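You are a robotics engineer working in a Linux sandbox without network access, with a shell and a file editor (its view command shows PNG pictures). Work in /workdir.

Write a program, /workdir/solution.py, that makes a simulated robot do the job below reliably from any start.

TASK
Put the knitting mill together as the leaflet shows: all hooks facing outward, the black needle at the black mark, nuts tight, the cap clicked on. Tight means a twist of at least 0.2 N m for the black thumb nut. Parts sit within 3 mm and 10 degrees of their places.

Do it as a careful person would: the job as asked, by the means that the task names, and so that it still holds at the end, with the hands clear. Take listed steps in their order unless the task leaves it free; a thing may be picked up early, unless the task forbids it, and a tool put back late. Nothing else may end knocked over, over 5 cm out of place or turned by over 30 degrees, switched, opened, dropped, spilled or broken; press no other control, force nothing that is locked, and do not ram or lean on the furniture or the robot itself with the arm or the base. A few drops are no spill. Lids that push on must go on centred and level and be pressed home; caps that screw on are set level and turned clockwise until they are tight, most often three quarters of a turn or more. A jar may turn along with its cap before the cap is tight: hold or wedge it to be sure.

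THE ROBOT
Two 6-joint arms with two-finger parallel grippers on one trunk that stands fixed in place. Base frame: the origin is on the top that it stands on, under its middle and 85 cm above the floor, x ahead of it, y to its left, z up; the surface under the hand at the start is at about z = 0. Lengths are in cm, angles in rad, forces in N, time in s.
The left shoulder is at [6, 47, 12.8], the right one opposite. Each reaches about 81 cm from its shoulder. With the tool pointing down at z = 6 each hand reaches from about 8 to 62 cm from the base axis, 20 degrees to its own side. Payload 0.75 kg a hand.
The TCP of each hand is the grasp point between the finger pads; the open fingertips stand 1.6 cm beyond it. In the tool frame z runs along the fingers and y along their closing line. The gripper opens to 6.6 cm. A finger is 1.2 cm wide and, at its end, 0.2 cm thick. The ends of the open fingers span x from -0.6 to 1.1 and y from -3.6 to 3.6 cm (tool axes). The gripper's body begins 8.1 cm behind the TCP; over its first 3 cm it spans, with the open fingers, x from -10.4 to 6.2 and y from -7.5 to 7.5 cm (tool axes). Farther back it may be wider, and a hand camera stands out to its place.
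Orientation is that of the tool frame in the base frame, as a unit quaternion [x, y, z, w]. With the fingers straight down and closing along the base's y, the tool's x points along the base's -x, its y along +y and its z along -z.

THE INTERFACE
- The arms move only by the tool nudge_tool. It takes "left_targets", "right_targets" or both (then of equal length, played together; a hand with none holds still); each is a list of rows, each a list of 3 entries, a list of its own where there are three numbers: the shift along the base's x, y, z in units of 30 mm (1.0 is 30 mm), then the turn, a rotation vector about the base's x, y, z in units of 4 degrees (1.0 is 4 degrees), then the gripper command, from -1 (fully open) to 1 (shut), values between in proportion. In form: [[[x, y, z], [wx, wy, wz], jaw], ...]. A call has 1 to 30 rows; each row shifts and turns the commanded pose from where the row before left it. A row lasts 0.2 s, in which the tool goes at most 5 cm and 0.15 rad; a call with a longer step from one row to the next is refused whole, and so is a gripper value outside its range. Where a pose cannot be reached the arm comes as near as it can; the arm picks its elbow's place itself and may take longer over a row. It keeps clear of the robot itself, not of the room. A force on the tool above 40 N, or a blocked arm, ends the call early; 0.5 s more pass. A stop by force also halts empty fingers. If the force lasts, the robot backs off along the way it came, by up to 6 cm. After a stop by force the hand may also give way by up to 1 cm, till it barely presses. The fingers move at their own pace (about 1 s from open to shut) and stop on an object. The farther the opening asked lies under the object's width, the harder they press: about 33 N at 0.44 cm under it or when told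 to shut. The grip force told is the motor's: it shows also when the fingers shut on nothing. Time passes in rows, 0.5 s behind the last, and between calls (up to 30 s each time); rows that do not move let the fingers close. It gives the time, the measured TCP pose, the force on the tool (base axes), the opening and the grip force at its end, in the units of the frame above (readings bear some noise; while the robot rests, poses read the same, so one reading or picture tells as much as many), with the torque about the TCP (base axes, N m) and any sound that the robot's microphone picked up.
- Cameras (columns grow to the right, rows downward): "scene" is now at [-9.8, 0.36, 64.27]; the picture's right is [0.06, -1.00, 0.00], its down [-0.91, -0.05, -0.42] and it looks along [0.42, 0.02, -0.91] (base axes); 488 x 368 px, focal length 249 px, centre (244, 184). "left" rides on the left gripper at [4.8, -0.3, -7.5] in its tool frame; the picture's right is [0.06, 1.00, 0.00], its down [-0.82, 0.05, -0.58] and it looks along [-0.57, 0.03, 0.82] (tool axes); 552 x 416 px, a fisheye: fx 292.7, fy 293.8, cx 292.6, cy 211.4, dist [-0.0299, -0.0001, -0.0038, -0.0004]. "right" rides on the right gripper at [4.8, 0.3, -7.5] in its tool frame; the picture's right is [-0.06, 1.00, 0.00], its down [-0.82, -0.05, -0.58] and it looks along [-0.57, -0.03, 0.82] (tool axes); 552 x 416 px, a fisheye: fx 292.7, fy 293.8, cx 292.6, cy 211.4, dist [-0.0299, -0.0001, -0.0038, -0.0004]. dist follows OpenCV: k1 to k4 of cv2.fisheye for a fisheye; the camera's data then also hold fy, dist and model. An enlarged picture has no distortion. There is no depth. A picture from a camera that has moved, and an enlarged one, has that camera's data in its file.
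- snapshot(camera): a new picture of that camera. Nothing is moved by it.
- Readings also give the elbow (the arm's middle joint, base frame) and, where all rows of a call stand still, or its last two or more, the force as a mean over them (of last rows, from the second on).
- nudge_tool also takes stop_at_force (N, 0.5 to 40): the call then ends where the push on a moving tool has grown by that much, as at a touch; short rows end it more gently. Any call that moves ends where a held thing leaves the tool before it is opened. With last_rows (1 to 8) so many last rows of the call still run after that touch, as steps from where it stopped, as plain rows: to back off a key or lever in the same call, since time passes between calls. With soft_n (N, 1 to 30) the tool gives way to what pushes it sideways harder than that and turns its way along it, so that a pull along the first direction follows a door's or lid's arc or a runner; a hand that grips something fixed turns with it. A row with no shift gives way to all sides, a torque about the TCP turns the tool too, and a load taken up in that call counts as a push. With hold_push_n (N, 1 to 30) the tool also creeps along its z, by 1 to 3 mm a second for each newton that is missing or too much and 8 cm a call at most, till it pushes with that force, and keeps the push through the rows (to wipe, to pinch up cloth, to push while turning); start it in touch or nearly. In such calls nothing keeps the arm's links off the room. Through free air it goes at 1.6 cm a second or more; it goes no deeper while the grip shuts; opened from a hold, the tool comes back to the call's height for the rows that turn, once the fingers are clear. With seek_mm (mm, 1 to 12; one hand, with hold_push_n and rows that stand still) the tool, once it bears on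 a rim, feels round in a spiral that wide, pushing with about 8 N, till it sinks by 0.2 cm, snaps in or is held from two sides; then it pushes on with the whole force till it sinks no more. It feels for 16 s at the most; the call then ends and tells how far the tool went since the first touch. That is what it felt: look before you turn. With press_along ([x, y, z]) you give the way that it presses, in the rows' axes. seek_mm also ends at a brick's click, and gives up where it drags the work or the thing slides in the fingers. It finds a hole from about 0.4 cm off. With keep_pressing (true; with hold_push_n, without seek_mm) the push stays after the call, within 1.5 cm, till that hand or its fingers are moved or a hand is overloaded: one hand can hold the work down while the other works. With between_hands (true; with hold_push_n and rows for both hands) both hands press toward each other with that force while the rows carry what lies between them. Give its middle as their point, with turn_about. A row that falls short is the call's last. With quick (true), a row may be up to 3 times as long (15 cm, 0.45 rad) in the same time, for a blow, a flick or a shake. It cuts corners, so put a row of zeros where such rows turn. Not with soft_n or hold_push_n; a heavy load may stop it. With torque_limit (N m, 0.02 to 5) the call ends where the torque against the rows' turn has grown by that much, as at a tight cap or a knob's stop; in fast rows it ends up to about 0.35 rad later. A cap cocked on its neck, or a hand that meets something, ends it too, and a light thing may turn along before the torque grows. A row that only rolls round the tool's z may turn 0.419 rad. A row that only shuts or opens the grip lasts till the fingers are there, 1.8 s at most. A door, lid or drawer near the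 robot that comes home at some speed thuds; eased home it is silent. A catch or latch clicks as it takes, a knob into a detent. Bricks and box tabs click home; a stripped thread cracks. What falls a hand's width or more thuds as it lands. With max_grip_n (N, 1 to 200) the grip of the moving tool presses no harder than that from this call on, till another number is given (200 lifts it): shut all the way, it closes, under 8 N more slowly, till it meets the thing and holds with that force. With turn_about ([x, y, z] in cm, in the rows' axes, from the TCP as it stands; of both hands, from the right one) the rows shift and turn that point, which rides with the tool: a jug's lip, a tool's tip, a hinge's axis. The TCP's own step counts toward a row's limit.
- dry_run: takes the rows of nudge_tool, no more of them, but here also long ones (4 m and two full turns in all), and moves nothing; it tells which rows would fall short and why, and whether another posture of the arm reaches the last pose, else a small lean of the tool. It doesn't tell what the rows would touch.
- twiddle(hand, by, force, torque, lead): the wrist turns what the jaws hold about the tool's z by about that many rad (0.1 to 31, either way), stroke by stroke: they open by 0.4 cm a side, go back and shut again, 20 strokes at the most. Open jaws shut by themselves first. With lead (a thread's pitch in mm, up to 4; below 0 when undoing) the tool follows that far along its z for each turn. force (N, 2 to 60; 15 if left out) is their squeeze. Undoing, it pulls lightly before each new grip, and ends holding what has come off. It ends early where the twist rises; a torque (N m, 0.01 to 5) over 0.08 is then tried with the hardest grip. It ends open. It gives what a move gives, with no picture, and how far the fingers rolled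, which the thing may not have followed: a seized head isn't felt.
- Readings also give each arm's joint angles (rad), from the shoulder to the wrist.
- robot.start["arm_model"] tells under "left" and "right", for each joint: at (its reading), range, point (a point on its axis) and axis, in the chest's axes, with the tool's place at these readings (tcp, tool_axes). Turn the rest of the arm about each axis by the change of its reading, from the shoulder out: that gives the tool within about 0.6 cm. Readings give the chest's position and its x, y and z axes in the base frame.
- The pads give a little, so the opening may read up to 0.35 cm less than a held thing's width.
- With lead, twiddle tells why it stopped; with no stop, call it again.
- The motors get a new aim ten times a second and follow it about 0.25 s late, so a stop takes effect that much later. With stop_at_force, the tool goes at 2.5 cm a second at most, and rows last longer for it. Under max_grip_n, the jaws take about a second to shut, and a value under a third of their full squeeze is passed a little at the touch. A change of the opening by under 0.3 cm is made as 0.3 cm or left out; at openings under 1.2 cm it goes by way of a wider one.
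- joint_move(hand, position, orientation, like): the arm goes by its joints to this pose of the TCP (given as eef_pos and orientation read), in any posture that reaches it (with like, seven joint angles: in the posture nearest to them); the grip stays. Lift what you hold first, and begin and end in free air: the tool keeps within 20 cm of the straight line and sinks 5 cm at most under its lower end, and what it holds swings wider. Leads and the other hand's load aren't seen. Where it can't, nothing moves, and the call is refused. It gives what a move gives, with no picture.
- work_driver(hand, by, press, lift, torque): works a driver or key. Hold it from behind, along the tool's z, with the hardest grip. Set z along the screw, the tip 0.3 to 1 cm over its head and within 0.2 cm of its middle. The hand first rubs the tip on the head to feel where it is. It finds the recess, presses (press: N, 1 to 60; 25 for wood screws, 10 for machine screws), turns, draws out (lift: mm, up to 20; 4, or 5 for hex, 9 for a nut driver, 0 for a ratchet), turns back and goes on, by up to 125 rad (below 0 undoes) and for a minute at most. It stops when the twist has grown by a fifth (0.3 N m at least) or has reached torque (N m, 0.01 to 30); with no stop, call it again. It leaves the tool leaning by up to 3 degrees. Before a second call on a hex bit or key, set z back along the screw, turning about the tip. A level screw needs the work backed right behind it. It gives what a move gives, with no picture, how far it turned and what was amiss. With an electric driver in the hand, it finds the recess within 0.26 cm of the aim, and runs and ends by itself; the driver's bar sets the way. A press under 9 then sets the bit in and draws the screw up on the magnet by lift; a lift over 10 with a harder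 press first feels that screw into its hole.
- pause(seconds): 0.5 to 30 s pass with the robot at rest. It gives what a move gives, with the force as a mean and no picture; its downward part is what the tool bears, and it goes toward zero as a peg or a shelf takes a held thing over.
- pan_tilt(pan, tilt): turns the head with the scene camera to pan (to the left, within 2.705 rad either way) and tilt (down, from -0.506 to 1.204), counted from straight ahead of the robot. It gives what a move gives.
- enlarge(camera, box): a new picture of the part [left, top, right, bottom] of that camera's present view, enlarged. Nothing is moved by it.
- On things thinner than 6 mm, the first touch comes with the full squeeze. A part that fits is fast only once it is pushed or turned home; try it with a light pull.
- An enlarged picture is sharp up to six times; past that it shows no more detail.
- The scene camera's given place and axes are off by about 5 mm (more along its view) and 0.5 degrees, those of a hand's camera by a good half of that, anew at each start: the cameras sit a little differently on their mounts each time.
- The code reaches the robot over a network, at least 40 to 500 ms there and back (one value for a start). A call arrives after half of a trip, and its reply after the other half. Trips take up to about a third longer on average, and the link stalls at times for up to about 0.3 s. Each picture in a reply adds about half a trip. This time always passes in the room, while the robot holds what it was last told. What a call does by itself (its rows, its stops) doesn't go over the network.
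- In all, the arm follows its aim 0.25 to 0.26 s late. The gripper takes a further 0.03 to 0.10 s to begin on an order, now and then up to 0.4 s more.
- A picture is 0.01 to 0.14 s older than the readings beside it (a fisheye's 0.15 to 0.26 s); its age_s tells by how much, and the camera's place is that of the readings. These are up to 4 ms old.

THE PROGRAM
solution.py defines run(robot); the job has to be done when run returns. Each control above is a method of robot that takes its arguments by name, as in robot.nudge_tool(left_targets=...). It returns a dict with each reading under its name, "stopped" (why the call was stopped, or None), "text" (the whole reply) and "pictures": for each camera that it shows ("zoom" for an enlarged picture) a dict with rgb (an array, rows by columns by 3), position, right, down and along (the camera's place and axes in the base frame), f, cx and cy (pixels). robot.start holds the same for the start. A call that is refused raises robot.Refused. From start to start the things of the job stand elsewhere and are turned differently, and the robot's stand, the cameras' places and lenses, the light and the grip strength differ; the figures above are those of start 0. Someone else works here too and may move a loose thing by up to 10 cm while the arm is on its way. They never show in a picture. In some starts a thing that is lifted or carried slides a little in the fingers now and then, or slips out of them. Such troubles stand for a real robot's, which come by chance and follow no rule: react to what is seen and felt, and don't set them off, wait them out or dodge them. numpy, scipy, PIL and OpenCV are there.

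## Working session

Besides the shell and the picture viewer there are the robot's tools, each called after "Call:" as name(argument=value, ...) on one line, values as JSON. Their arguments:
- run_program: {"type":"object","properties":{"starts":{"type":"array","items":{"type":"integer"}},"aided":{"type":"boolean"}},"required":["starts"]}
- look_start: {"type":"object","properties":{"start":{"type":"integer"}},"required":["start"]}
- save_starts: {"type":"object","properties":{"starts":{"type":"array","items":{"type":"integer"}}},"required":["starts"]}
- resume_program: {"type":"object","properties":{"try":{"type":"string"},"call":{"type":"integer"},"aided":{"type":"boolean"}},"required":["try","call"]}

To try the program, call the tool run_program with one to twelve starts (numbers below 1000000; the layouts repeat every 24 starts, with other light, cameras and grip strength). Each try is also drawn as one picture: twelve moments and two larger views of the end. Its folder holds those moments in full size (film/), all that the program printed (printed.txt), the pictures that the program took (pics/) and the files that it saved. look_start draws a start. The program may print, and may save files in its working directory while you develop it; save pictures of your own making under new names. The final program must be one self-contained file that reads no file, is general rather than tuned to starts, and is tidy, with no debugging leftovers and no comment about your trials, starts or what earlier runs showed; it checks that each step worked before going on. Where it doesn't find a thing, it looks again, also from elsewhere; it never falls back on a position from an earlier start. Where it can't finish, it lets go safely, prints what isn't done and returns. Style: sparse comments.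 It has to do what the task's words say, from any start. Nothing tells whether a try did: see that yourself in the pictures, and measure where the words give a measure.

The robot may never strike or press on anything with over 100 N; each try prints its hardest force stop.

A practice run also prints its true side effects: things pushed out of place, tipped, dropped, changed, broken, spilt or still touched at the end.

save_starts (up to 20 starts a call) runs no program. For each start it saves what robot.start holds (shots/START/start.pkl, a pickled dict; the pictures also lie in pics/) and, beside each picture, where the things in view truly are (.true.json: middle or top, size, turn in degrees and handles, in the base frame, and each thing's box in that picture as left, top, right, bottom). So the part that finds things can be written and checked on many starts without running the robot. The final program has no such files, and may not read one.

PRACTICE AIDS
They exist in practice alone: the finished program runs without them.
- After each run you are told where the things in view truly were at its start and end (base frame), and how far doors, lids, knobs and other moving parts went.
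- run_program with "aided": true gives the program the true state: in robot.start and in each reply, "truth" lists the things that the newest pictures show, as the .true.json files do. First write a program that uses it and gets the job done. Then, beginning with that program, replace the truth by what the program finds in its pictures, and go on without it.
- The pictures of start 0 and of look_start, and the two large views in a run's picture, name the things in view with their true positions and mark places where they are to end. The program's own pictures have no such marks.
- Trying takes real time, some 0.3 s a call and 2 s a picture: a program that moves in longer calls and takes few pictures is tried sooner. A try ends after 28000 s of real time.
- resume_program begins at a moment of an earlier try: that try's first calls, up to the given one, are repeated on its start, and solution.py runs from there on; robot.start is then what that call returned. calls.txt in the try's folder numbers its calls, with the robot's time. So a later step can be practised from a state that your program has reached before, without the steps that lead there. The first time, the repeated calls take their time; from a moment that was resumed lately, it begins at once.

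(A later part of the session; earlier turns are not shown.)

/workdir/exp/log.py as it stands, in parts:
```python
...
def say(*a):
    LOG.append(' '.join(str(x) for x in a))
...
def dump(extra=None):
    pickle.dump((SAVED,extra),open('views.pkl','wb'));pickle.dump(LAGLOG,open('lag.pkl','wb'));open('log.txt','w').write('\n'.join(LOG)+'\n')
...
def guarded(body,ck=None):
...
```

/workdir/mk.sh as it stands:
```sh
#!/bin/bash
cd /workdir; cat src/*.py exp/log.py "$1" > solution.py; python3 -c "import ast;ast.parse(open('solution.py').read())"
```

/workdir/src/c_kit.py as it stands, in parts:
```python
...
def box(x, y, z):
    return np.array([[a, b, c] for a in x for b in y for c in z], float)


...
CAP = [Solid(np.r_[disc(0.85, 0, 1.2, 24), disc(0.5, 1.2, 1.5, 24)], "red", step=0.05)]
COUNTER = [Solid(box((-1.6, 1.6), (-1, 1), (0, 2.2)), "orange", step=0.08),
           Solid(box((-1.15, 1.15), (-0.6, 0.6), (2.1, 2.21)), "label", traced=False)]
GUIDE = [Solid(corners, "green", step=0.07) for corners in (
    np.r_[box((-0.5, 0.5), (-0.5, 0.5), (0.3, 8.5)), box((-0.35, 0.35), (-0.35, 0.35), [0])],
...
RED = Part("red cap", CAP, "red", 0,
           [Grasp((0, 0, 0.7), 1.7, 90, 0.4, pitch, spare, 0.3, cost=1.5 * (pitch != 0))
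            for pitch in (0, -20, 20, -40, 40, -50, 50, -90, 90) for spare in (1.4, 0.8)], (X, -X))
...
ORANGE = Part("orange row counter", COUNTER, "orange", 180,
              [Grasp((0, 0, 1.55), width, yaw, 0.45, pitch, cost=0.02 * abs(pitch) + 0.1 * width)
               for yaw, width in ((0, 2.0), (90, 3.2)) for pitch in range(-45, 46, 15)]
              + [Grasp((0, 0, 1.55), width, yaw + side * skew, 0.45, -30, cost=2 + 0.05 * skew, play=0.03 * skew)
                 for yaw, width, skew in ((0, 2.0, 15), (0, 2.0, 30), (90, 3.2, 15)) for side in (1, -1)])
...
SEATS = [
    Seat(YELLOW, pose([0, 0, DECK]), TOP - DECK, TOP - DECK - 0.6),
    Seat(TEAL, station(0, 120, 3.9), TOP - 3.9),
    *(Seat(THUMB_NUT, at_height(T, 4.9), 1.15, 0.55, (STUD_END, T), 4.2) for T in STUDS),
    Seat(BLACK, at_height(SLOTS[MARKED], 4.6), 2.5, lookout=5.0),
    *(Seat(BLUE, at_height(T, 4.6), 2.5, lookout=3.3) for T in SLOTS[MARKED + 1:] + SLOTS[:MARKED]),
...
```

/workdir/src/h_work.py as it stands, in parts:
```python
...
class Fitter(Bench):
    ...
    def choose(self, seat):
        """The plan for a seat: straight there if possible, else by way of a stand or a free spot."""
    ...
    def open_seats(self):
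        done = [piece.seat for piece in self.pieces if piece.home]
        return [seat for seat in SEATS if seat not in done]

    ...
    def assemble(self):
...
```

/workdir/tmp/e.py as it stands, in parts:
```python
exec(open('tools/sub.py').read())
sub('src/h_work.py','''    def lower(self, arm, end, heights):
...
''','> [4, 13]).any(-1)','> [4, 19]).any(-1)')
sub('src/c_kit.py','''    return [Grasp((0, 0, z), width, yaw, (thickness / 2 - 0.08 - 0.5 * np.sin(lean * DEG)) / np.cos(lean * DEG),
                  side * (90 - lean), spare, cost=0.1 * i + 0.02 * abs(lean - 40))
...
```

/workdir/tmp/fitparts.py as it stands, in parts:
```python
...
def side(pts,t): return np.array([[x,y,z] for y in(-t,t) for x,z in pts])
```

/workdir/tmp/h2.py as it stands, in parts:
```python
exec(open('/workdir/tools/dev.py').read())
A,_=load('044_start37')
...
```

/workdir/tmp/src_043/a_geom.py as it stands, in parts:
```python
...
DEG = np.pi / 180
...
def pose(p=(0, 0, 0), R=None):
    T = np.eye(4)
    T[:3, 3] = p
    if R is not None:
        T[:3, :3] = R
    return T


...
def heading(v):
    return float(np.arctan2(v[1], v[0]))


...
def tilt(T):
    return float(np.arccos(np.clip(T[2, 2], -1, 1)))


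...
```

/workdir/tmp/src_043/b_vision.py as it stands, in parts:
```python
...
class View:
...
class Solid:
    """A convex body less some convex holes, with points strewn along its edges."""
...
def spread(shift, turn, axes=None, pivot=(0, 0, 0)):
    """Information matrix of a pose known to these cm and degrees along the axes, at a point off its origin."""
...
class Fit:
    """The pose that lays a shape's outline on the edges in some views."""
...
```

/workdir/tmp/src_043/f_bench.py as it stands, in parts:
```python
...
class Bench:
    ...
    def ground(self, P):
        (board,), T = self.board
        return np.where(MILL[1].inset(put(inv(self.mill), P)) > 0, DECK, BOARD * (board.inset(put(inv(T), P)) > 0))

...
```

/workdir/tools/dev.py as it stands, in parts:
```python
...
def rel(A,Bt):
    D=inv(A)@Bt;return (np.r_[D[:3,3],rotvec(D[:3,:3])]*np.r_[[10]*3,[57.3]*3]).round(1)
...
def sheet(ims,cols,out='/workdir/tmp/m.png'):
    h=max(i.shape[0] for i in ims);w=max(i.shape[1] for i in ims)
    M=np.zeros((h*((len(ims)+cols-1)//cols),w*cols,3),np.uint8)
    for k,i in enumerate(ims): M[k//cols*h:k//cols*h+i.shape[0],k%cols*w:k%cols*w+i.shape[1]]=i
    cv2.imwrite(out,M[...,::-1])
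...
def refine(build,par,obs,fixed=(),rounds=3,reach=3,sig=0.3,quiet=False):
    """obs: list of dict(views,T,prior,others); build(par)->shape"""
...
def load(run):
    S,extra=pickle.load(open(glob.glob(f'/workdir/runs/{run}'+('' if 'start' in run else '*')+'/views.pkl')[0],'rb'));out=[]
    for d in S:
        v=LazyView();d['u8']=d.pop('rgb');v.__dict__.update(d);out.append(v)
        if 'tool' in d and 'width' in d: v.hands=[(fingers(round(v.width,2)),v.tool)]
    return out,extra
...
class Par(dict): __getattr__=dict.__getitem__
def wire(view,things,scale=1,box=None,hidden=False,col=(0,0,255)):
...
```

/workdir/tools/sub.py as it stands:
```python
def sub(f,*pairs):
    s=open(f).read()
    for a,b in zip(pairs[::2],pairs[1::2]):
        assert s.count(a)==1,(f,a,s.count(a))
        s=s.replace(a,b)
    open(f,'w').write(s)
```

```bash
cd /workdir && awk '/^== 18 /{f=1} /^== 19 /{f=0} f' runs/043_start38/log.txt | grep -vE 'sink|review|scene\]|wide\]' | cut -c1-150 | head -75
```

```text
== 18 orange row counter left cost 0.82 t 1290.1 call 771  yaw/lean [(-85, 15), (-92, 15)]
   [144 orange row counter]
  inspect 0.96 0.82 0.94 [-0.2 -0.4 -0.2 -0.4  0.7  0.1]
  at grasp [-0.  -0.3  0.1 -0.1 -0.  -0.1]
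  width 1.89 [ 0.1  0.2 -0.8 -0.  -0.1 -0.1]
   [146 orange row counter]
   mill 0.66 n 178 [ 0.3 -0.  -0.3 -0.2 -0.1 -0.1]
  in hand 0.72 0.38 [-0.9  0.2  0.2  0.2  7.5  0.3] slid 0.72 [-1.   0.2  0.3  0.2  7.8  0.3] width 1.89
   landmark 1.96 [0.4 0.2 0. ]
   [147 landmark]
   lower 0.40 [-0.5  1.4  4.1 -0.  -0.   0.3] [-2.9, 2.0, 2.0] []
   lower 0.00 [ 0.3  0.4  3.5 -0.3 -0.1  0.1] [-8.4, 9.8, 8.0] []
   lower -0.30 [ 0.6 -0.   3.3 -0.5 -0.2  0.1] [0.2, 1.4, 16.8] []
   [148 stuck]
   [150 orange row counter]
   mill 0.60 n 196 [ 0.  -0.5  0.  -0.5  0.1 -0. ]
  in hand 0.75 0.45 [-1.   0.2  0.   0.1  7.4  0.4] slid 0.75 [-1.3  0.2  0.3  0.   8.2  0.2] width 1.89
   landmark 1.96 [0.6 0.4 0. ]
   [151 landmark]
   lower 0.40 [ 0.4 -0.9  7.  -0.4 -0.2 -0.1] [-0.8, 2.4, 10.0] []
   lower 0.00 [ 0.7 -2.   6.9 -0.7 -0.2 -0.1] [-0.7, 4.5, 16.9] []
   [152 stuck]
   [154 orange row counter]
   mill 0.58 n 198 [-0.3 -0.5  0.2 -0.5 -0.  -0.2]
  in hand 0.75 0.46 [-0.9  0.3 -0.   0.4  7.3  0.5] slid 0.76 [-1.1  0.3  0.2  0.3  7.9  0.4] width 1.89
   landmark 1.83 [0.4 0.4 0. ]
   [155 landmark]
   lower 0.40 [-0.2 -0.5  6.7 -0.2 -0.2 -0.1] [-1.4, 4.0, 9.1] []
   lower 0.00 [-0.2 -1.5  6.5 -0.7  0.1  0. ] [-1.6, 1.5, 16.2] []
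   [156 stuck]
   [158 orange row counter]
   mill 0.59 n 197 [ 0.1 -0.4 -0.1 -0.1  0.  -0.1]
  in hand 0.74 0.44 [-0.8  0.3 -0.   0.4  7.2  0.4] slid 0.74 [-1.2  0.3  0.3  0.4  8.1  0.4] width 1.89
   landmark 1.92 [0.4 0.4 0. ]
   [159 landmark]
   lower 0.40 [ 0.9  0.3  5.5 -0.3 -0.4  0.1] [3.2, -3.5, 4.4] []
   lower 0.00 [ 1.2  0.1  3.1 -0.3 -0.4  0.1] [2.0, 2.3, 12.3] []
   lower -0.30 [ 1.4 -0.2  2.7 -0.5 -0.5  0.2] [2.2, 1.9, 15.3] []
   [160 stuck]
   [162 orange row counter]
   mill 0.61 n 215 [ 0.1 -0.4  0.1 -0.4  0.  -0. ]
  in hand 0.75 0.45 [-1.1  0.2 -0.   0.2  7.7  0.5] slid 0.75 [-1.4  0.2  0.2  0.1  8.4  0.3] width 1.89
   landmark 1.83 [0.4 0.4 0. ]
   [163 landmark]
   lower 0.40 [ 0.  -0.4  5.2 -0.5 -0.3 -0.1] [2.7, -3.0, 5.9] []
   lower 0.00 [ 0.6 -1.2  3.  -0.5 -0.5 -0.1] [-1.3, 5.7, 7.0] []
   lower -0.30 [ 0.9 -1.9  2.6 -0.8 -0.5  0.5] [2.4, -2.8, 14.0] []
   [164 stuck]
   [166 orange row counter]
   mill 0.58 n 195 [ 0.  -0.4  0.2 -0.3  0.1  0. ]
  in hand 0.76 0.47 [-1.8  0.2  0.3 -0.1  9.3  0.6] slid 0.78 [-2.   0.2  0.6  0.2 10.   0.7] width 1.89
   landmark 1.92 [0.4 0.4 0. ]
   [167 landmark]
   lower 0.40 [-0.2 -1.   7.3 -0.6  0.1  0.4] [1.6, -1.5, 12.8] []
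   lower 0.00 [ 0.4 -1.4  7.2 -0.7 -0.5 -0.1] [0.8, 5.6, 16.8] []
   [168 stuck]
!! the orange row counter does not go in t 1388.2 call 834 [[], []]
# ck seat 18 call 834
   lower 1.70 [-0.5 -0.2 17.6 -0.1 -0.1 -0.2] [0.4, -1.3, 5.6] []
   lower 0.60 [-0.5  0.7  5.3 -0.  -0.1 -0.2] [0.2, 0.8, 3.4] []
   lower 0.00 [-0.4 -0.5  2.7 -0.3 -0.1 -0.1] [-1.2, 1.1, 14.2] []
   lower -0.30 [-0.6 -1.6  1.8 -0.7 -0.1 -0.2] [0.1, 1.7, 15.9] []
  track 0.67 [ 0.2 -0.5  0.  -0.   0.  -0.1]
  rack 0.82 [ 10.83 -23.62] 
  rack 0.68 [10.94 22.83] 
  spot green yarn guide 0.97 [21.12 22.48  1.68]
green yarn guide [ 189.9  270.7   14.9  -38.4  103.5 -104.6]
# ck seat 18 call 851
  spot orange row counter 0.91 [ 1.12 10.81  1.72]
  meets robot
  meets robot
== 18 orange row counter left cost 1.11 t 1413.7 call 870  yaw/lean [(94, 1), (-93, 0)]
   [191 orange row counter]
  inspect 0.92 0.73 0.89 [-0.9 -0.7  0.5  1.5  0.6  0.2]
  at grasp [ 0.7  1.4 -0.4  0.4 -0.3 -0.3]
```

```bash
cd /workdir && cat > tmp/o1.py <<'P'
exec(open('/workdir/tools/dev.py').read())
A,_=load('043_start38')
ims=[]
for i in (144,146,147,148,152,160):
    v=A[i];im=wire(v,[(ORANGE.shape,v.T0)],1);cv2.putText(im,'%d %s'%(i,v.tag),(4,16),0,.55,(255,0,0),2);ims.append(im)
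sheet(ims,3)
P
python3 tmp/o1.py; for d in runs/043_start* runs/038_start*; do echo $d $(awk '/^== /{f=($2==18)} f' $d/log.txt | grep -E '^==|in hand' | head -2 | sed -E 's/.*yaw.lean//; s/slid.*//' | tr -d '\n'); done
```

```text
runs/043_start31 [(-129, 1), (-92, 0)] in hand 0.78 0.48 [ 0.4 -0.1 -0.8 -0.4 -1.4 0.1]
runs/043_start37
runs/043_start38 [(-85, 15), (-92, 15)] in hand 0.72 0.38 [-0.9 0.2 0.2 0.2 7.5 0.3]
runs/043_start39 [(-58, 2), (-91, 0)] in hand 0.79 0.49 [ 0.7 -0.1 -0.4 -0.4 -2.2 -0.1]
runs/043_start40 [(-167, 1), (-93, 0)] in hand 0.75 0.42 [ 0.7 0. -0.3 -0.2 -2.1 0. ]
runs/043_start41 [(-167, 2), (-93, 0)] in hand 0.78 0.46 [ 0.6 -0. -3. -0.4 -1.5 0.1]
runs/043_start42 [(-60, 1), (-92, 0)] in hand 0.51 0.34 [-0.9 0.2 0.5 -0.2 1.7 -0.2]
runs/043_start43 [(-146, 2), (-91, 0)] in hand 0.77 0.44 [ 1.3 0. -0.7 -0.5 -2.6 0.1]
runs/043_start49 [(-176, 1), (-92, 0)] in hand 0.82 0.57 [ 0.6 -0. -0.7 -0.2 -2.1 -0. ]
runs/043_start53 [(-26, 3), (-92, 0)] in hand 0.79 0.49 [ 0.1 -0.1 -0.4 -0.6 -1.5 -0. ]
runs/038_start24 [(-23, 2), (-92, 0)] in hand 0.75 0.44 [ 0.7 -0.2 -0.7 -0.7 -2.1 -0.1]
runs/038_start25 [(-176, 1), (-91, 0)] in hand 0.82 0.52 [ 0.5 -0. -0.7 -0.1 -1.3 0.3]
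runs/038_start26 [(-72, 1), (-94, 0)] in hand 0.80 0.50 [ 0.1 -0.1 -0.8 -0.1 -1.9 0. ]
runs/038_start27 [(-36, 1), (-91, 0)] in hand 0.77 0.44 [ 0.4 0.1 -2.5 0.1 -1.4 0.2]
runs/038_start28 [(-116, 16), (-45, 15)] in hand 0.94 0.74 [-0.1 0.1 -0.1 0.5 0.1 0. ]
runs/038_start29 [(-26, 5), (-91, 0)] in hand 0.77 0.44 [-0.1 0. -0.3 -0.2 -2.5 0.2]
runs/038_start30 [(-99, 1), (-91, 0)] in hand 0.80 0.52 [ 0.8 -0. -0.4 -0.4 -1.8 -0.1]
runs/038_start32 [(-86, 4), (-93, 0)] in hand 0.78 0.46 [ 0.5 -0. -0.7 -0.1 -2.1 0.1]
runs/038_start33 [(-119, 15), (88, 15)] in hand 0.80 0.58 [ 0.1 0.1 -0.3 0.1 -0.2 0.1]
runs/038_start34 [(-62, 1), (-94, 0)] in hand 0.81 0.53 [ 0.8 -0. -0.5 -0.3 -1.9 -0. ]
runs/038_start35 [(-102, 1), (-93, 0)] in hand 0.76 0.44 [ 0.6 -0. -0.5 -0.4 -2.1 -0. ]
runs/038_start36 [(-56, 2), (-92, 0)] in hand 0.78 0.50 [ 0.4 -0. -0.8 -0.4 -2.3 -0.2]
```

View /workdir/tmp/m.png

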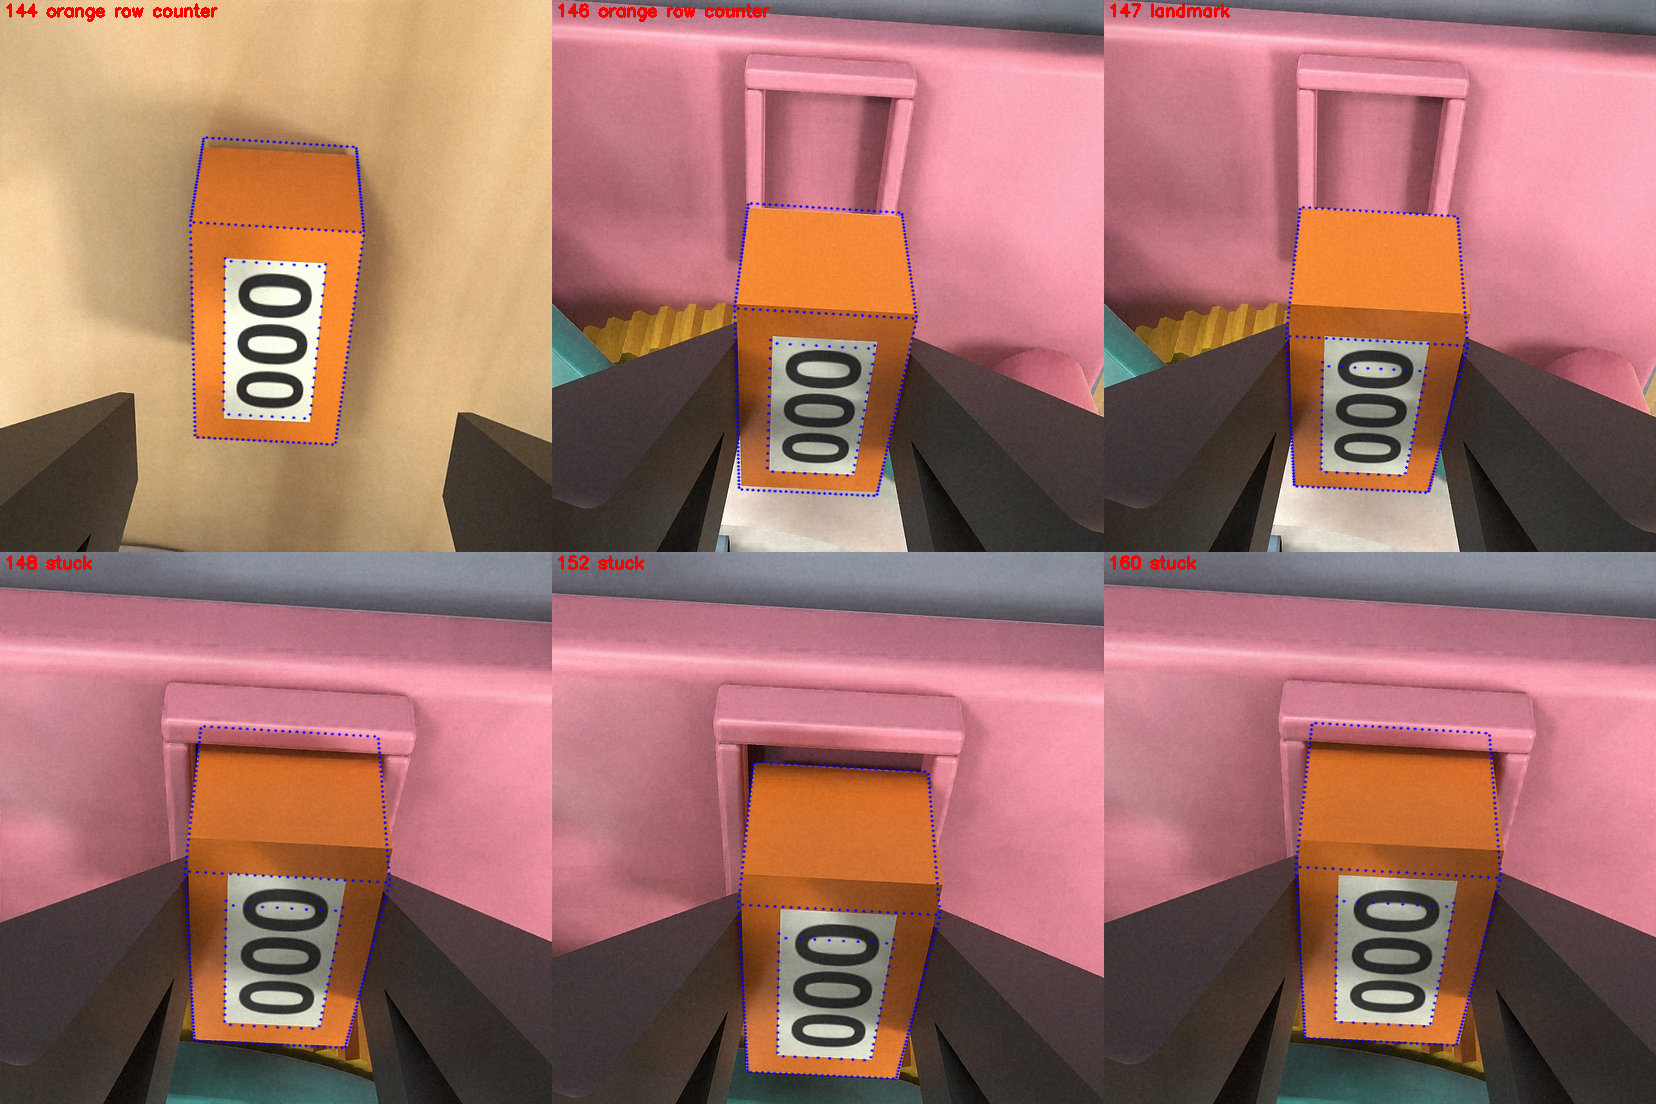

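```bash
cd /workdir && cat > tmp/o2.py <<'P'
exec(open('/workdir/tools/dev.py').read())
import re
obs=[]
for d in sorted(glob.glob('runs/043_start*')):
    A,_=load(d[5:]);L=open(d+'/log.txt').read().split('\n')
    for j,l in enumerate(L):
        m=re.match(r' +\[(\d+) orange row counter\]',l)
        if m:
            v=A[int(m[1])];kind='inspect' if 'inspect' in ''.join(L[j+1:j+3]) else 'check' if 'check' in ''.join(L[j+1:j+3]) else 'hand'
            w=View.__new__(View);w.__dict__.update({k:x for k,x in v.__dict__.items() if k!='u8'});w.rgb=v.rgb;obs.append((d[14:],kind,w.__dict__))
    del A
pickle.dump(obs,open('tmp/orange.pkl','wb'));print([(a,b) for a,b,_ in obs])
P
python3 tmp/o2.py | cut -c1-900
cat > tmp/o3.py <<'P'
exec(open('/workdir/tools/dev.py').read())
def mk(d):
    v=View.__new__(View);v.__dict__.update(d);return v
O=[(a,k,mk(d)) for a,k,d in pickle.load(open('tmp/orange.pkl','rb'))]
def build(p):
    p=Par(p)
    return [Solid(box((-p.x,p.x),(-p.y,p.y),(0,p.h)),"orange",step=.08),Solid(box((-p.a,p.a),(-p.b,p.b),(p.h-.005,p.h+.015)),"white",step=.08)]
seen=set();obs=[]
for a,k,v in O:
    if k!='check' and (a,k) not in seen:
        seen.add((a,k));obs.append(dict(views=[v],T=v.T0,prior=spread(.2,1.5)))
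refine(build,dict(x=1.6,y=1.0,h=2.2,a=1.15,b=.6),obs,fixed=('y',),reach=4)
for o in obs: print('%.2f'%o['fit'].share,rel(o['T0'],o['T']))
P
python3 tmp/o3.py
```

```text
[('31', 'inspect'), ('31', 'hand'), ('31', 'check'), ('38', 'inspect'), ('38', 'hand'), ('38', 'hand'), ('38', 'hand'), ('38', 'hand'), ('38', 'hand'), ('38', 'hand'), ('38', 'inspect'), ('38', 'hand'), ('38', 'check'), ('39', 'inspect'), ('39', 'hand'), ('39', 'hand'), ('39', 'check'), ('40', 'inspect'), ('40', 'hand'), ('40', 'hand'), ('40', 'check'), ('41', 'inspect'), ('41', 'hand'), ('41', 'check'), ('42', 'inspect'), ('42', 'hand'), ('42', 'check'), ('43', 'inspect'), ('43', 'hand'), ('43', 'check'), ('49', 'inspect'), ('49', 'hand'), ('49', 'check'), ('53', 'inspect'), ('53', 'hand'), ('53', 'check')]
round 0 rms 0.425 bias px 0.37 step 0.203
round 1 rms 0.280 bias px 0.34 step 0.012
round 2 rms 0.217 bias px 0.32 step 0.002
x=1.596(1), h=2.009(6), a=1.195(1), b=0.598(1)
0.93 [ 0.1 -0.   2.3 -0.3 -0.7 -0.1]
0.66 [-0.5  0.   1.7 -0.3  1.8  0.1]
0.99 [ 0.4 -0.2  1.7 -0.7 -0.2  0.1]
0.81 [-0.3  0.2  1.6 -0.   0.3  0.2]
0.98 [ 0.1 -0.2  2.2 -1.4 -0.4 -0.1]
0.70 [-0.6  0.1  2.3  0.3  2.2  0. ]
0.95 [ 1.   0.9  3.1  0.5 -0.8 -0.3]
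0.62 [-0.4  0.1  2.2  0.   1.8  0.1]
0.94 [-0.1 -0.2  1.7  1.3 -1.1  0.2]
0.77 [-0.4  0.2 -0.5  0.2  2.3  0.2]
0.99 [ 0.  -1.3  2.8 -1.5 -0.6 -0.3]
0.57 [-0.8  0.2  2.4 -0.2  2.  -0.1]
0.95 [-0.1  0.1  2.1  1.  -1.3  0.3]
0.63 [-0.1  0.2  2.1  0.   2.   0.2]
0.96 [-0.1  0.7  2.8  1.4 -1.  -0. ]
0.67 [-0.5  0.1  1.9  0.3  2.   0. ]
0.97 [-0.3 -0.3  2.2 -2.7 -0.3 -0.2]
0.78 [-0.8  0.1  2.1 -0.1  1.7  0.1]
```

```bash
cd /workdir && cat > tmp/o4.py <<'P'
exec(open('/workdir/tools/dev.py').read())
def mk(d):
    v=View.__new__(View);v.__dict__.update(d);return v
O=[(a,k,mk(d)) for a,k,d in pickle.load(open('tmp/orange.pkl','rb'))]
S=[Solid(np.r_[box((-1.6,1.6),(-1,1),(.2,2.2)),box((-1.4,1.4),(-.8,.8),[0])],"orange",step=.08),Solid(box((-1.2,1.2),(-.6,.6),(2.195,2.215)),"white",step=.08)]
seen=set();ims=[]
for a,k,v in O:
    if k=='hand' and (a,k) not in seen:
        seen.add((a,k));f=Fit([v],S,v.T0,spread(.1,2),reaches=(12,8,5,2.5,2));print(a,'%.2f'%f.share,rel(v.T0,f.T))
        if a in('31','38','42'):
            for T in (v.T0,f.T):
                im=wire(v,[(S,T)],2,(276,200,830,1050));ims.append(cv2.resize(im,None,fx=.5,fy=.5,interpolation=cv2.INTER_AREA) if 0 else wire(v,[(S,T)],1.6,(130,150,420,520)))
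sheet(ims[::2]+ims[1::2],3)
P
python3 tmp/o4.py
```

```text
31 0.61 [-0.6  0.  -0.3 -0.3  2.   0.1]
38 0.78 [-0.3  0.2 -0.4 -0.   0.4  0.2]
39 0.68 [-0.6  0.1  0.3  0.3  2.4  0.1]
40 0.57 [-0.4  0.1  0.2  0.   2.   0.1]
41 0.70 [-0.5  0.2 -2.5  0.2  2.5  0.2]
42 0.55 [-0.9  0.2  0.4 -0.1  2.2 -0.1]
43 0.57 [-0.1  0.2  0.1  0.   2.2  0.2]
49 0.63 [-0.6  0.2 -0.1  0.3  2.2  0. ]
53 0.73 [-0.9  0.1  0.1 -0.1  1.9  0.1]
```

View /workdir/tmp/m.png

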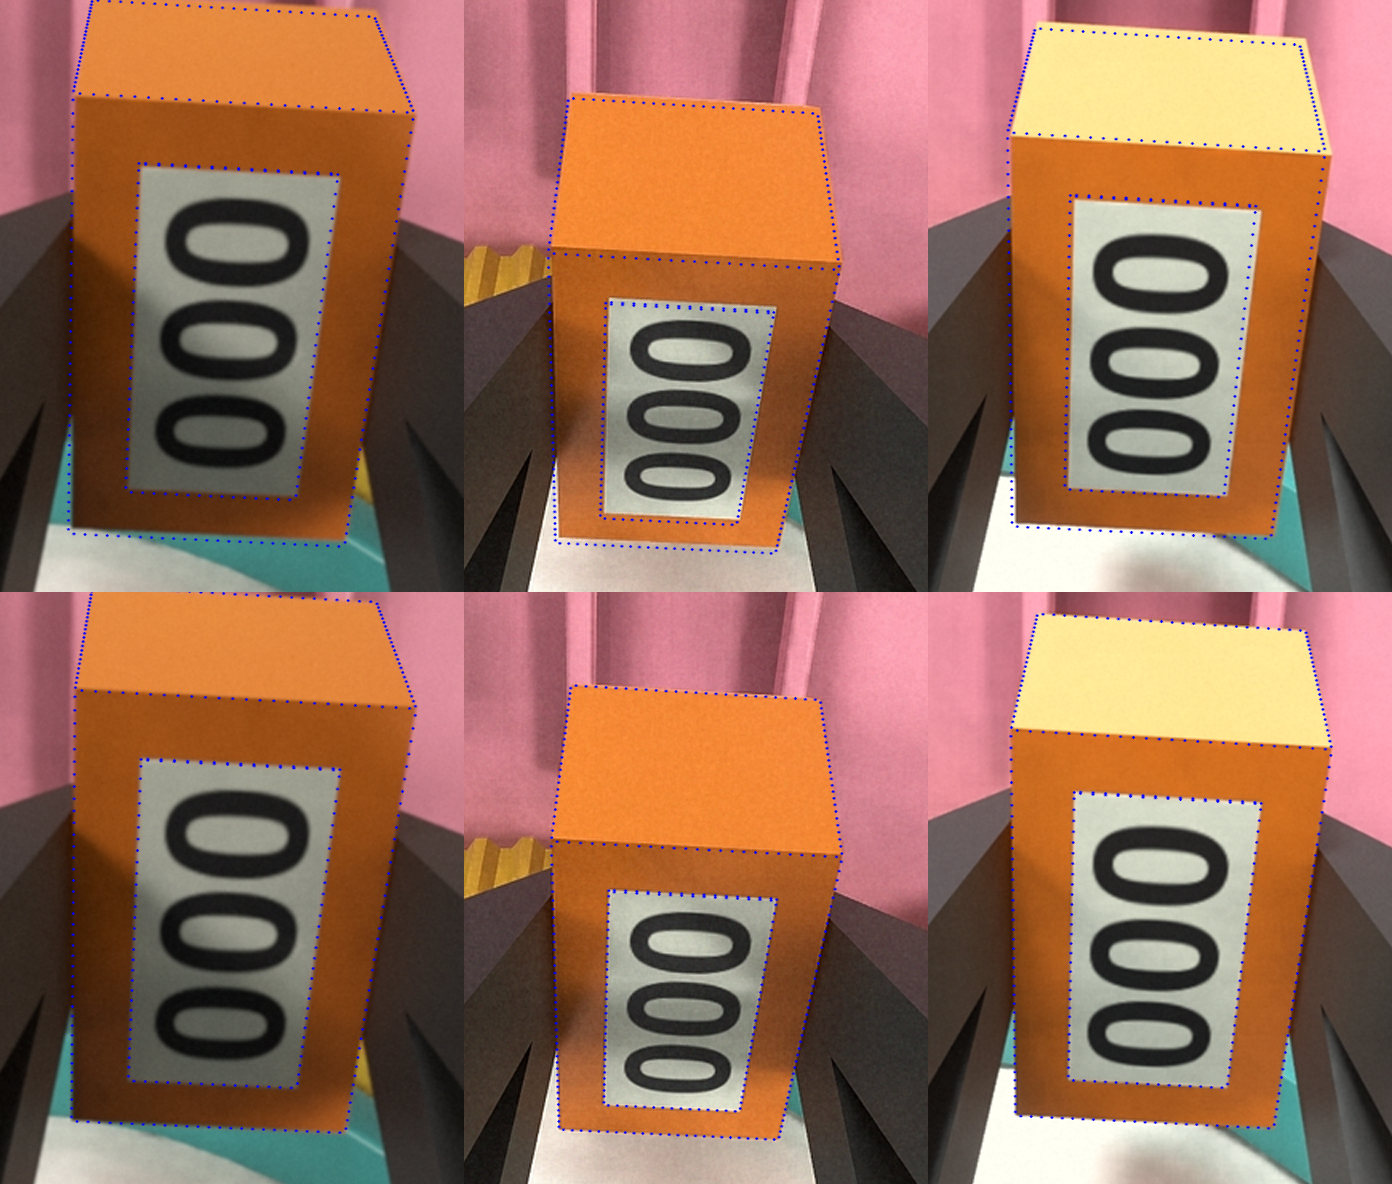

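```bash
cd /workdir && python3 - <<'P'
exec(open('tools/sub.py').read())
sub('src/c_kit.py',
'''COUNTER = [Solid(box((-1.6, 1.6), (-1, 1), (0, 2.2)), "orange", step=0.08),
           Solid(box((-1.15, 1.15), (-0.6, 0.6), (2.1, 2.21)), "label", traced=False)]
''',
'''COUNTER = [Solid(np.r_[box((-1.6, 1.6), (-1, 1), (0.2, 2.2)), box((-1.4, 1.4), (-0.8, 0.8), [0])], "orange", step=0.08),
           Solid(box((-1.2, 1.2), (-0.6, 0.6), (2.195, 2.215)), "white", step=0.08)]
''')
P
cat > exp/e37.py <<'P'
def body(B,robot):
    pc=[p for p in B.pieces if p.part is RED][0];T0=pc.T;tried=list(B.tried)
    for x in (6,8.5,10,11.5,13.2):
        row=[]
        for y in (-9,-6,-4,-2,0,2):
            B.tried=[];pc.T=pose([x,y,B.ground(np.array([[x,y,0.]]))[0]]);n=robot.n
            try:
                p=B.choose(SEATS[17]);T=p.start@p.grasp.T
                row.append('%s%.1f/%d/%d(%d)%s'%(p.arm.side[0],p.cost,heading(-T[:3,0])/DEG,180-tilt(T)/DEG,robot.n-n,'*'*(p.seat is not SEATS[17])))
            except Trouble: row.append('NONE(%d)'%(robot.n-n))
        say('GRID',x,*row)
    pc.T=T0;B.tried=[]
    B.assemble()
    say('DONE',len(B.open_seats()),'t',robot.t,'calls',robot.n)
run=guarded(body,'/workdir/runs/043_start37/ck801.pkl')
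P
./mk.sh exp/e37.py
```

```text
(no output)
```

Call:
resume_program(try="runs/043_start37", call=801)

```text
start 37: the program ran to its end; ended at 1704 s after 598 calls; force stops 0; side effects: none; picture: runs/045_start37/film.png
truly, at the start (base frame, cm): yellow gear ring middle [21.2, 31.2, 1.6], turned -9.0 degrees; teal clamp ring middle [24.8, -24.0, 1.4], turned -50.0 degrees; black hook needle middle [11.0, 21.4, 4.5], turned -180.0 degrees; blue hook needle middle [11.0, 17.8, 4.5], turned -180.0 degrees; blue hook needle middle [11.0, 14.2, 4.5], turned -180.0 degrees; blue hook needle middle [11.0, -14.2, 4.5], turned -180.0 degrees; blue hook needle middle [11.0, -17.8, 4.5], turned -180.0 degrees; blue hook needle middle [11.0, -21.4, 4.5], turned -180.0 degrees; blue hook needle middle [11.0, -25.0, 4.5], turned -180.0 degrees; blue hook needle middle [11.0, -28.6, 4.5], turned -180.0 degrees; blue hook needle middle [11.0, -32.2, 4.5], turned -180.0 degrees; blue hook needle middle [11.0, 32.2, 4.5], turned -180.0 degrees; blue hook needle middle [11.0, 28.6, 4.5], turned -180.0 degrees; blue hook needle middle [11.0, 25.0, 4.5], turned -180.0 degrees; white crank wheel middle [10.9, -2.8, 4.2], turned -90.0 degrees; green yarn guide middle [36.1, 24.4, 1.1], turned -69.0 degrees
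truly, at the end (base frame, cm): yellow gear ring middle [23.5, 0.0, 3.0], turned 11.0 degrees; teal clamp ring middle [23.5, -0.1, 4.4], turned -63.0 degrees; black hook needle middle [18.5, 0.2, 8.1], turned 177.0 degrees; blue hook needle middle [26.3, 4.2, 8.1], turned 57.0 degrees; blue hook needle middle [28.0, 2.2, 8.1], turned 27.0 degrees; blue hook needle middle [28.6, -0.3, 8.1], turned -3.0 degrees; blue hook needle middle [27.8, -2.8, 8.1], turned -33.0 degrees; blue hook needle middle [25.9, -4.6, 8.1], turned -63.0 degrees; blue hook needle middle [23.3, -5.1, 8.1], turned -93.0 degrees; blue hook needle middle [20.8, -4.4, 8.1], turned -123.0 degrees; blue hook needle middle [19.0, -2.4, 8.1], turned -153.0 degrees; blue hook needle middle [19.3, 2.6, 8.1], turned 147.0 degrees; blue hook needle middle [21.2, 4.4, 8.1], turned 117.0 degrees; blue hook needle middle [23.8, 5.0, 8.1], turned 87.0 degrees; white crank wheel middle [17.2, -6.9, 5.6], turned -93.0 degrees; green yarn guide middle [29.9, 4.0, 6.5], turned 32.0 degrees
```

```bash
cd /workdir && grep -E 'GRID|^==|^!!|HEARD|DONE|inspect|in hand|check|wiggle' runs/045_start37/log.txt | cut -c1-200
```

```text
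GRID 6 r1.1/-10/0(1) l1.5/-10/0(7) NONE(96) NONE(96) NONE(96) NONE(96)
GRID 8.5 r0.0/90/0(1) r0.0/90/0(1) l1.0/-90/0(7) l1.0/-70/0(8) l4.4/-90/19(39) r0.4/70/0(3)
GRID 10 r0.2/149/0(1) r0.1/130/0(1) r0.3/130/0(2) r0.3/149/0(1) r0.4/149/0(1) r0.4/130/0(1)
GRID 11.5 r0.2/169/0(1) r0.3/-170/0(2) r1.2/-170/0(1) r2.2/-30/19(3) r0.4/149/0(1) r2.2/30/19(5)
GRID 13.2 r2.1/9/19(1) r2.0/-10/19(1) r2.1/-10/19(1) r2.2/-10/19(1) r2.2/9/19(1) r2.3/9/19(1)
== 17 red cap right cost 0.47 t 0 call 1279  yaw/lean [(150, 0), (78, 0)]
  inspect 0.69 0.41 0.79 [-0.1  0.1  0.3 -0.5  0.4  0. ]
  in hand 0.54 0.19 [ 0.   0.3 -0.4  0.1  0.   0.2] slid 0.59 [ 0.2  3.9 -1.  19.8  0.2  0.5] width 1.6
  check 0.67 0.38 0.77 [-0.3  0.   2.   0.1  0.2  1. ]
  check 0.68 0.40 0.78 [-0.2 -0.2  2.2  0.4  0.1  0.1]
   HEARD snap
== 18 orange row counter left cost 0.49 t 1563.1 call 1315  yaw/lean [(-164, 1), (-92, 0)]
  inspect 0.98 0.91 0.97 [ 0.5  0.6 -1.  -0.9  0.5  0.1]
  in hand 0.69 0.56 [-0.2  0.1  0.2 -0.1  0.1  0.1] slid 0.69 [-0.2  0.1  0.2 -0.1  0.1  0.1] width 1.9
  check 0.72 0.52 0.87 [ 0.3 -1.2  0.7 -3.3 -1.4 -0.2]
== 19 green yarn guide left cost 5.11 t 1603.4 call 1338 staged yaw/lean [(20, 34), (33, 50)]
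  inspect 0.97 0.79 0.98 [-1.1 -0.4  1.4 -1.   0.2  0.2]
  in hand 0.85 0.62 [ 0.4 -0.2 -0.2 -0.1 -0.2 -0. ] slid 0.85 [ 0.4 -0.2 -0.2 -0.1 -0.2 -0. ] width 0.9
== 19 green yarn guide left cost 1.75 t 1645.5 call 1360  yaw/lean [(-57, 15), (33, 15)]
  inspect 0.79 0.48 0.91 [-1.8 -1.5 -0.2 -3.3 -0.8 -0.3]
  in hand 0.82 0.60 [ 0.5 -1.2 -2.4 -0.8 -0.6  0.2] slid 0.83 [ 0.4 -1.2 -2.5 -0.8 -0.6  0.1] width 0.93
  in hand 0.79 0.56 [ 1.3 -0.7 -4.5 -0.6 -0.3 -0.1] slid 0.79 [ 0.9 -0.7 -5.4 -0.5 -0.7  0.4] width 0.93
  check 0.80 0.52 0.89 [-0.2 -0.8 -1.7  0.6 -1.7  0.2]
DONE 0 t 1700.4 calls 1399
```

```bash
cd /workdir && awk '/^== 2 /{f=1} /^== 3 /{f=0} f' runs/043_start41/log.txt | grep -vE 'sink|review|scene\]|fine|rack|spot' | cut -c1-150 | head -50; echo ------; awk '/^== 19 /{f=1} f' runs/043_start53/log.txt | grep -vE 'review|scene\]|rack|lower' | cut -c1-150 | head -30
```

```text
== 2 black thumb nut right cost 0.51 t 257.2 call 117  yaw/lean [(74, 0), (45, 0)]
   [45 black thumb nut]
  rival 0.72 against 0.72
  inspect 0.72 0.45 0.98 [-0.6  0.3  0.5 -0.2  0.7  1.1]
  at grasp [ 0.5  0.7  0.3 -0.   0.   0.1]
  width 2.54 [-0.2  0.5 -0.7 -0.   0.   0.1]
   [46 wide]
   [47 black thumb nut]
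   mill 0.61 n 253 [-0.2 -0.1 -0.6 -0.4 -0.2 -0.1]
  in hand 0.88 0.74 [-0.2 -0.1 -0.  -0.6  0.8 -0.3] slid 0.88 [-0.2 -0.1 -0.  -0.6  0.9 -0.3] width 2.54
   landmark 1.97 [-0.4  0.2  0. ]
   [48 landmark]
   lower 0.90 [-0.2 -0.3  8.4 -0.  -0.1 -0.2] [1.3, 3.3, 5.0] []
   lower 0.55 [ 0.3  0.1  5.4  0.2  0.1 -0.3] [1.2, 2.6, 7.3] []
   lower 0.25 [ 0.4  0.   5.3  0.2  0.1 -0. ] [-0.2, -0.5, 11.3] []
   [49 black thumb nut]
  centre 0.76 0.56 0.81 [ 0.3  0.5 -0.4 -0.  -0.8  4.2] [0.3 1.2]
     roll 7.1 q6 2.778 lag 0.005 [-0.5 -0.1  0.9] [-3.6, -5.3, 0.3] 0.04 2.57 []
     roll 12.7 q6 2.787 lag 0.006 [-0.6 -0.   0.6] [-1.8, -4.5, -0.2] 0.05 2.56 []
     roll 18.3 q6 2.793 lag 0.000 [-1.5  0.1  0.6] [-4.9, -5.9, -1.6] 0.01 2.57 []
   [50 black thumb nut]
  centre 0.71 0.48 0.80 [-0.8 -0.3 -0.3 -0.1 -0.8  7. ] [-1.2 -0.7]
     roll 23.8 q6 2.798 lag 0.006 [-0.4  0.8 -0.4] [-1.4, -1.9, -0.2] 0.05 2.57 []
     roll 29.4 q6 2.794 lag -0.001 [-0.6  0.6 -0.4] [-1.8, -2.2, 0.1] 0.01 2.57 []
     roll 35.0 q6 2.789 lag -0.004 [-0.9  1.  -0.4] [-3.7, -3.4, 0.3] 0.08 2.57 []
   [51 black thumb nut]
  centre 0.70 0.46 0.80 [-1.9 -0.7 -0.3 -0.1 -0.4  8. ] [-1.1 -0.7]
     roll 40.6 q6 2.808 lag -0.012 [-2.6  3.2  0.1] [-3.7, -4.1, -1.7] 0.08 2.41 []
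     roll 41.5 q6 -1.904 lag 0.000 [11.9 -7.1  1.4] [-1.8, -0.3, -0.2] 0.01 0.0 ['stopped in row 10 (right hand): the held thing left the tool; the co
   [52 black thumb nut]
  centre 0.12 0.04 0.24 [  7.5 -11.7  -0.1  -0.   -0.1 -14.2] [-3.1 -2.9]
!! the nut is not on its stud t 427.1 call 190 [[], []]
# ck seat 2 call 190
white crank wheel [113.8 -29.5   8.9   0.2  -0.1 -87.1]
red cap [118.8 -95.5   8.9  -0.1  -0.3   2.3]
orange row counter [ -6.5 233.5  -0.2   1.5  -0.8  15.2]
green yarn guide [194.9 224.5   9.4 -57.5  86.3 -96.9]
black thumb nut [111.   89.9   9.   -0.1   0.   33. ]
# ck seat 2 call 206
   [64 black thumb nut]
  centre 0.73 0.49 0.82 [-0.   0.4 -0.5  0.1  0.1 -7.7] [1.9 0.5]
     roll 41.6 q6 -2.773 lag 0.000 [-0.4  0.2  0.2] [-0.6, 0.3, 0.1] -0.15 2.57 ['stopped in row 3 (right hand): the torque grew by the amount asked; 
   [65 black thumb nut]
  centre 0.42 0.44 0.34 [-0.5 -0.1 -0.5 -1.  -0.4 -7.4] [-0.1  0.7]
  twist 0.31 drag 0.05
# ck seat 3 call 246
------
== 19 green yarn guide left cost 7.16 t 1128.1 call 673 staged yaw/lean [(89, 1), (-90, 0)]
   [122 green yarn guide]
  inspect 0.97 0.75 0.99 [-0.6 -1.3  0.6  7.  -2.5 -0.7]
    sink 0.9 [[0.5, -1.3, 8.2]] [0.1 0.  0. ]
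    sink 0.0 [[0.7, -0.4, 0.3]] [ 0.1 -0.1 -0.1]
  at grasp [-0.9  0.4 -0.3  0.3 -0.   0.1]
  width 0.78 [-2.5 -0.1 -0.7  0.1  0.2 -0. ]
   [123 wide]
   [124 green yarn guide]
   mill 0.65 n 24 [-0.3  1.1  0.8 -0.4  0.  -0.1]
  in hand 0.96 0.82 [-1.8 -2.6  0.3 -0.1  0.2  4.9] slid 0.96 [-1.8 -2.6  0.3 -0.1  0.2  5.1] width 0.78
    sink 0.5 [[0.1, -0.3, 4.9]] [ 0.3  0.4 -0.4]
    sink 0.0 [[-0.2, 1.0, -0.3]] [-0.1  0.   0.2]
    sink 0.0 [[-0.1, -0.5, -0.4]] [ 0.  -0.1 -0.2]
# ck seat 19 call 693
== 19 green yarn guide left cost 3.10 t 1199.4 call 693 staged yaw/lean [(0, 40), (-147, 50)]
   [125 green yarn guide]
  inspect 0.97 0.85 1.00 [ 0.8 -0.3 -2.2 -0.4 -1.4 -0.1]
    sink 0.9 [[-1.2, 0.1, 8.3]] [-0.1  0.1  0.1]
    sink 0.0 [[-1.1, 0.0, 0.3]] [-0.1  0.2 -0.2]
  at grasp [-0.2  0.7 -0.2  0.2  0.2  0.2]
  width 0.89 [-0.3  0.8 -0.5 -0.2  0.3 -0.1]
   [126 wide]
   [127 green yarn guide]
   mill 0.71 n 384 [-0.5  1.  -0.8  0.1  0.2 -0.4]
  in hand 0.91 0.80 [-0.1  0.4 -0.  -0.2 -0.3  0.1] slid 0.91 [-0.1  0.3 -0.  -0.6 -0.3  0.1] width 0.89
   landmark 2.57 [ 0.  -0.2  0. ]
   [128 landmark]
    sink 0.5 [[0.0, 0.0, 6.5]] [0.1 0.1 0.2]
    sink 0.0 [[1.0, 0.9, 0.1]] [0.  0.1 0. ]
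```

```bash
cd /workdir && awk '/^== 19 /{f=1} f' runs/043_start53/log.txt | grep -vE 'review|scene\]|rack|sink' | cut -c1-150 | sed -n '20,60p'; echo; grep -h -A3 'roll 3[0-9]' runs/043_start*/log.txt | grep -E 'roll (3[6-9]|4)' | cut -c1-135 | head -40
```

```text
   mill 0.71 n 384 [-0.5  1.  -0.8  0.1  0.2 -0.4]
  in hand 0.91 0.80 [-0.1  0.4 -0.  -0.2 -0.3  0.1] slid 0.91 [-0.1  0.3 -0.  -0.6 -0.3  0.1] width 0.89
   landmark 2.57 [ 0.  -0.2  0. ]
   [128 landmark]
   lower 1.75 [ 0.   0.4 17.6 -0.  -0.1  0.1] [0.9, -0.9, 4.7] []
   lower 0.65 [ 0.  -0.   6.3 -0.  -0.   0.2] [2.6, -0.7, 4.4] []
   lower 0.00 [ 0.  -0.   1.1 -0.2 -0.2  0.2] [1.6, -1.8, 5.0] []
   lower -0.30 [-0.2  0.2 -2.1 -0.1  0.  -0. ] [-11.5, 8.9, 1.6] []
# ck seat 19 call 714
== 19 green yarn guide left cost 1.73 t 1241.2 call 714  yaw/lean [(-57, 15), (33, 15)]
   [129 green yarn guide]
  inspect 0.84 0.55 0.94 [-1.   1.4 -1.7  0.1  0.2 -1.4]
  at grasp [ 0.6 -0.4  3.6 -0.4 -0.3 -0.3]
!! the fingers did not get round the green yarn guide t 1255.1 call 719 [[], []]
# ck seat 19 call 719
# ck seat 19 call 728
== 19 green yarn guide left cost 2.13 t 1262.9 call 728  yaw/lean [(-59, 30), (33, 30)]
   [135 green yarn guide]
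  inspect 0.90 0.60 0.97 [ 0.   0.2 -0.6 -0.  -0.4 -0. ]
  at grasp [ 0.1 -0.4  0.4 -0.1 -0.   0.3]
  width 0.89 [-0.4 -0.8 -0.2 -0.2  0.3  0.3]
   [136 wide]
   [137 green yarn guide]
   mill 0.69 n 143 [ 0.8 -0.  -1.1  0.1 -1.1 -0. ]
  in hand 0.86 0.68 [-1.6 -0.4 -0.1 -0.1  0.9 -0.2] slid 0.86 [-1.7 -0.4 -0.2 -0.1  0.8 -0.2] width 0.89
   landmark 2.30 [0.4 0.4 0. ]
   [138 landmark]
   lower 1.75 [-0.4  0.8 16.9  0.1  0.  -0.2] [-0.5, 1.3, 2.8] []
   lower 0.65 [-0.1 -0.2  7.9 -0.1 -0.1  0.1] [-1.7, 3.8, 2.4] []
   lower 0.00 [-0.5  0.3  1.5 -0.1 -0.1  0.2] [1.3, -2.3, 5.0] []
   lower -0.30 [-0.3 -0.5 -1.  -0.2  0.1 -0.3] [-1.0, -1.3, 4.3] []
   [139 green yarn guide]
  check 0.83 0.55 0.95 [-1.  -0.9 -2.2  0.1 -0.3 -0.1] margin [np.float64(0.36), np.float64(0.26), np.float64(0.37)]
DONE 0 t 1312.1 calls 759

     roll 38.0 q6 0.132 lag 0.000 [-0.8 -0.3 -1. ] [-2.1, -4.9, 0.4] -0.19 2.58 ['stopped in row 25 (right hand): the torque grew by th
     roll 37.7 q6 0.105 lag 0.000 [-0.1  1.5 -1. ] [-0.4, 2.4, -0.1] -0.16 2.58 ['stopped in row 22 (left hand): the torque grew by the
     roll 40.6 q6 2.789 lag 0.005 [-2.4  3.5  0.5] [-0.2, 1.6, 0.1] 0.11 2.52 []
     roll 38.5 q6 -0.696 lag 0.000 [ 0.4  0.3 -0.6] [-0.4, 2.4, 0.7] -0.14 2.58 ['stopped in row 30 (left hand): the torque grew by the
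     roll 38.1 q6 0.300 lag 0.000 [-0.6 -0.7 -1.5] [-0.4, -0.4, -0.3] -0.2 2.57 ['stopped in row 26 (right hand): the torque grew by th
     roll 37.7 q6 0.138 lag 0.000 [ 0.1  1.1 -0.3] [-1.3, 3.2, 0.8] -0.14 2.57 ['stopped in row 21 (left hand): the torque grew by the 
     roll 37.8 q6 -0.017 lag 0.000 [-0.8 -0.3 -2.2] [-0.9, -0.3, -0.7] -0.19 2.6 ['stopped in row 23 (right hand): the torque grew by t
     roll 37.7 q6 0.135 lag 0.000 [-0.2  1.2  0.5] [-0.8, 2.6, -0.7] -0.18 2.58 ['stopped in row 21 (left hand): the torque grew by the
     roll 38.0 q6 0.168 lag 0.000 [-1.2 -1.  -3. ] [0.0, 0.1, 0.3] -0.14 2.57 ['stopped in row 24 (right hand): the torque grew by the 
     roll 37.7 q6 0.117 lag 0.000 [-0.5  1.1 -0.6] [-0.6, 2.1, -0.3] -0.09 2.57 ['stopped in row 21 (left hand): the torque grew by the
     roll 38.1 q6 -0.256 lag 0.000 [ 0.3  0.8 -1.4] [0.0, 3.9, -0.8] -0.22 2.57 ['stopped in row 26 (left hand): the torque grew by the
     roll 38.2 q6 0.337 lag 0.000 [0.8 0.9 0.3] [-2.3, -2.4, 0.8] -0.18 2.56 ['stopped in row 26 (right hand): the torque grew by the a
     roll 37.7 q6 0.136 lag 0.000 [-0.3  1.3 -0.8] [-0.6, 3.6, 1.1] -0.18 2.59 ['stopped in row 21 (left hand): the torque grew by the 
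     roll 37.9 q6 0.117 lag 0.000 [-0.6 -0.5  1.5] [-0.3, -0.6, -0.3] -0.18 2.57 ['stopped in row 24 (right hand): the torque grew by t
     roll 37.8 q6 -0.021 lag 0.000 [0.5 0.3 0.3] [-0.3, 3.4, -0.1] -0.13 2.56 ['stopped in row 23 (left hand): the torque grew by the a
     roll 37.8 q6 -0.018 lag 0.000 [-0.8 -1.2 -1.3] [1.5, 1.5, -0.3] -0.23 2.58 ['stopped in row 22 (right hand): the torque grew by th
     roll 37.8 q6 0.051 lag 0.000 [-0.1  1.2 -0.4] [-0.1, 1.4, -0.3] -0.22 2.58 ['stopped in row 22 (left hand): the torque grew by the
     roll 38.5 q6 0.714 lag 0.000 [-0.7 -0.2  0.7] [-1.4, -0.7, -0.6] -0.15 2.59 ['stopped in row 30 (right hand): the torque grew by t
     roll 38.0 q6 -0.190 lag 0.000 [0.6 1.  0.5] [-1.2, 3.3, 0.1] -0.21 2.59 ['stopped in row 25 (left hand): the torque grew by the am
```

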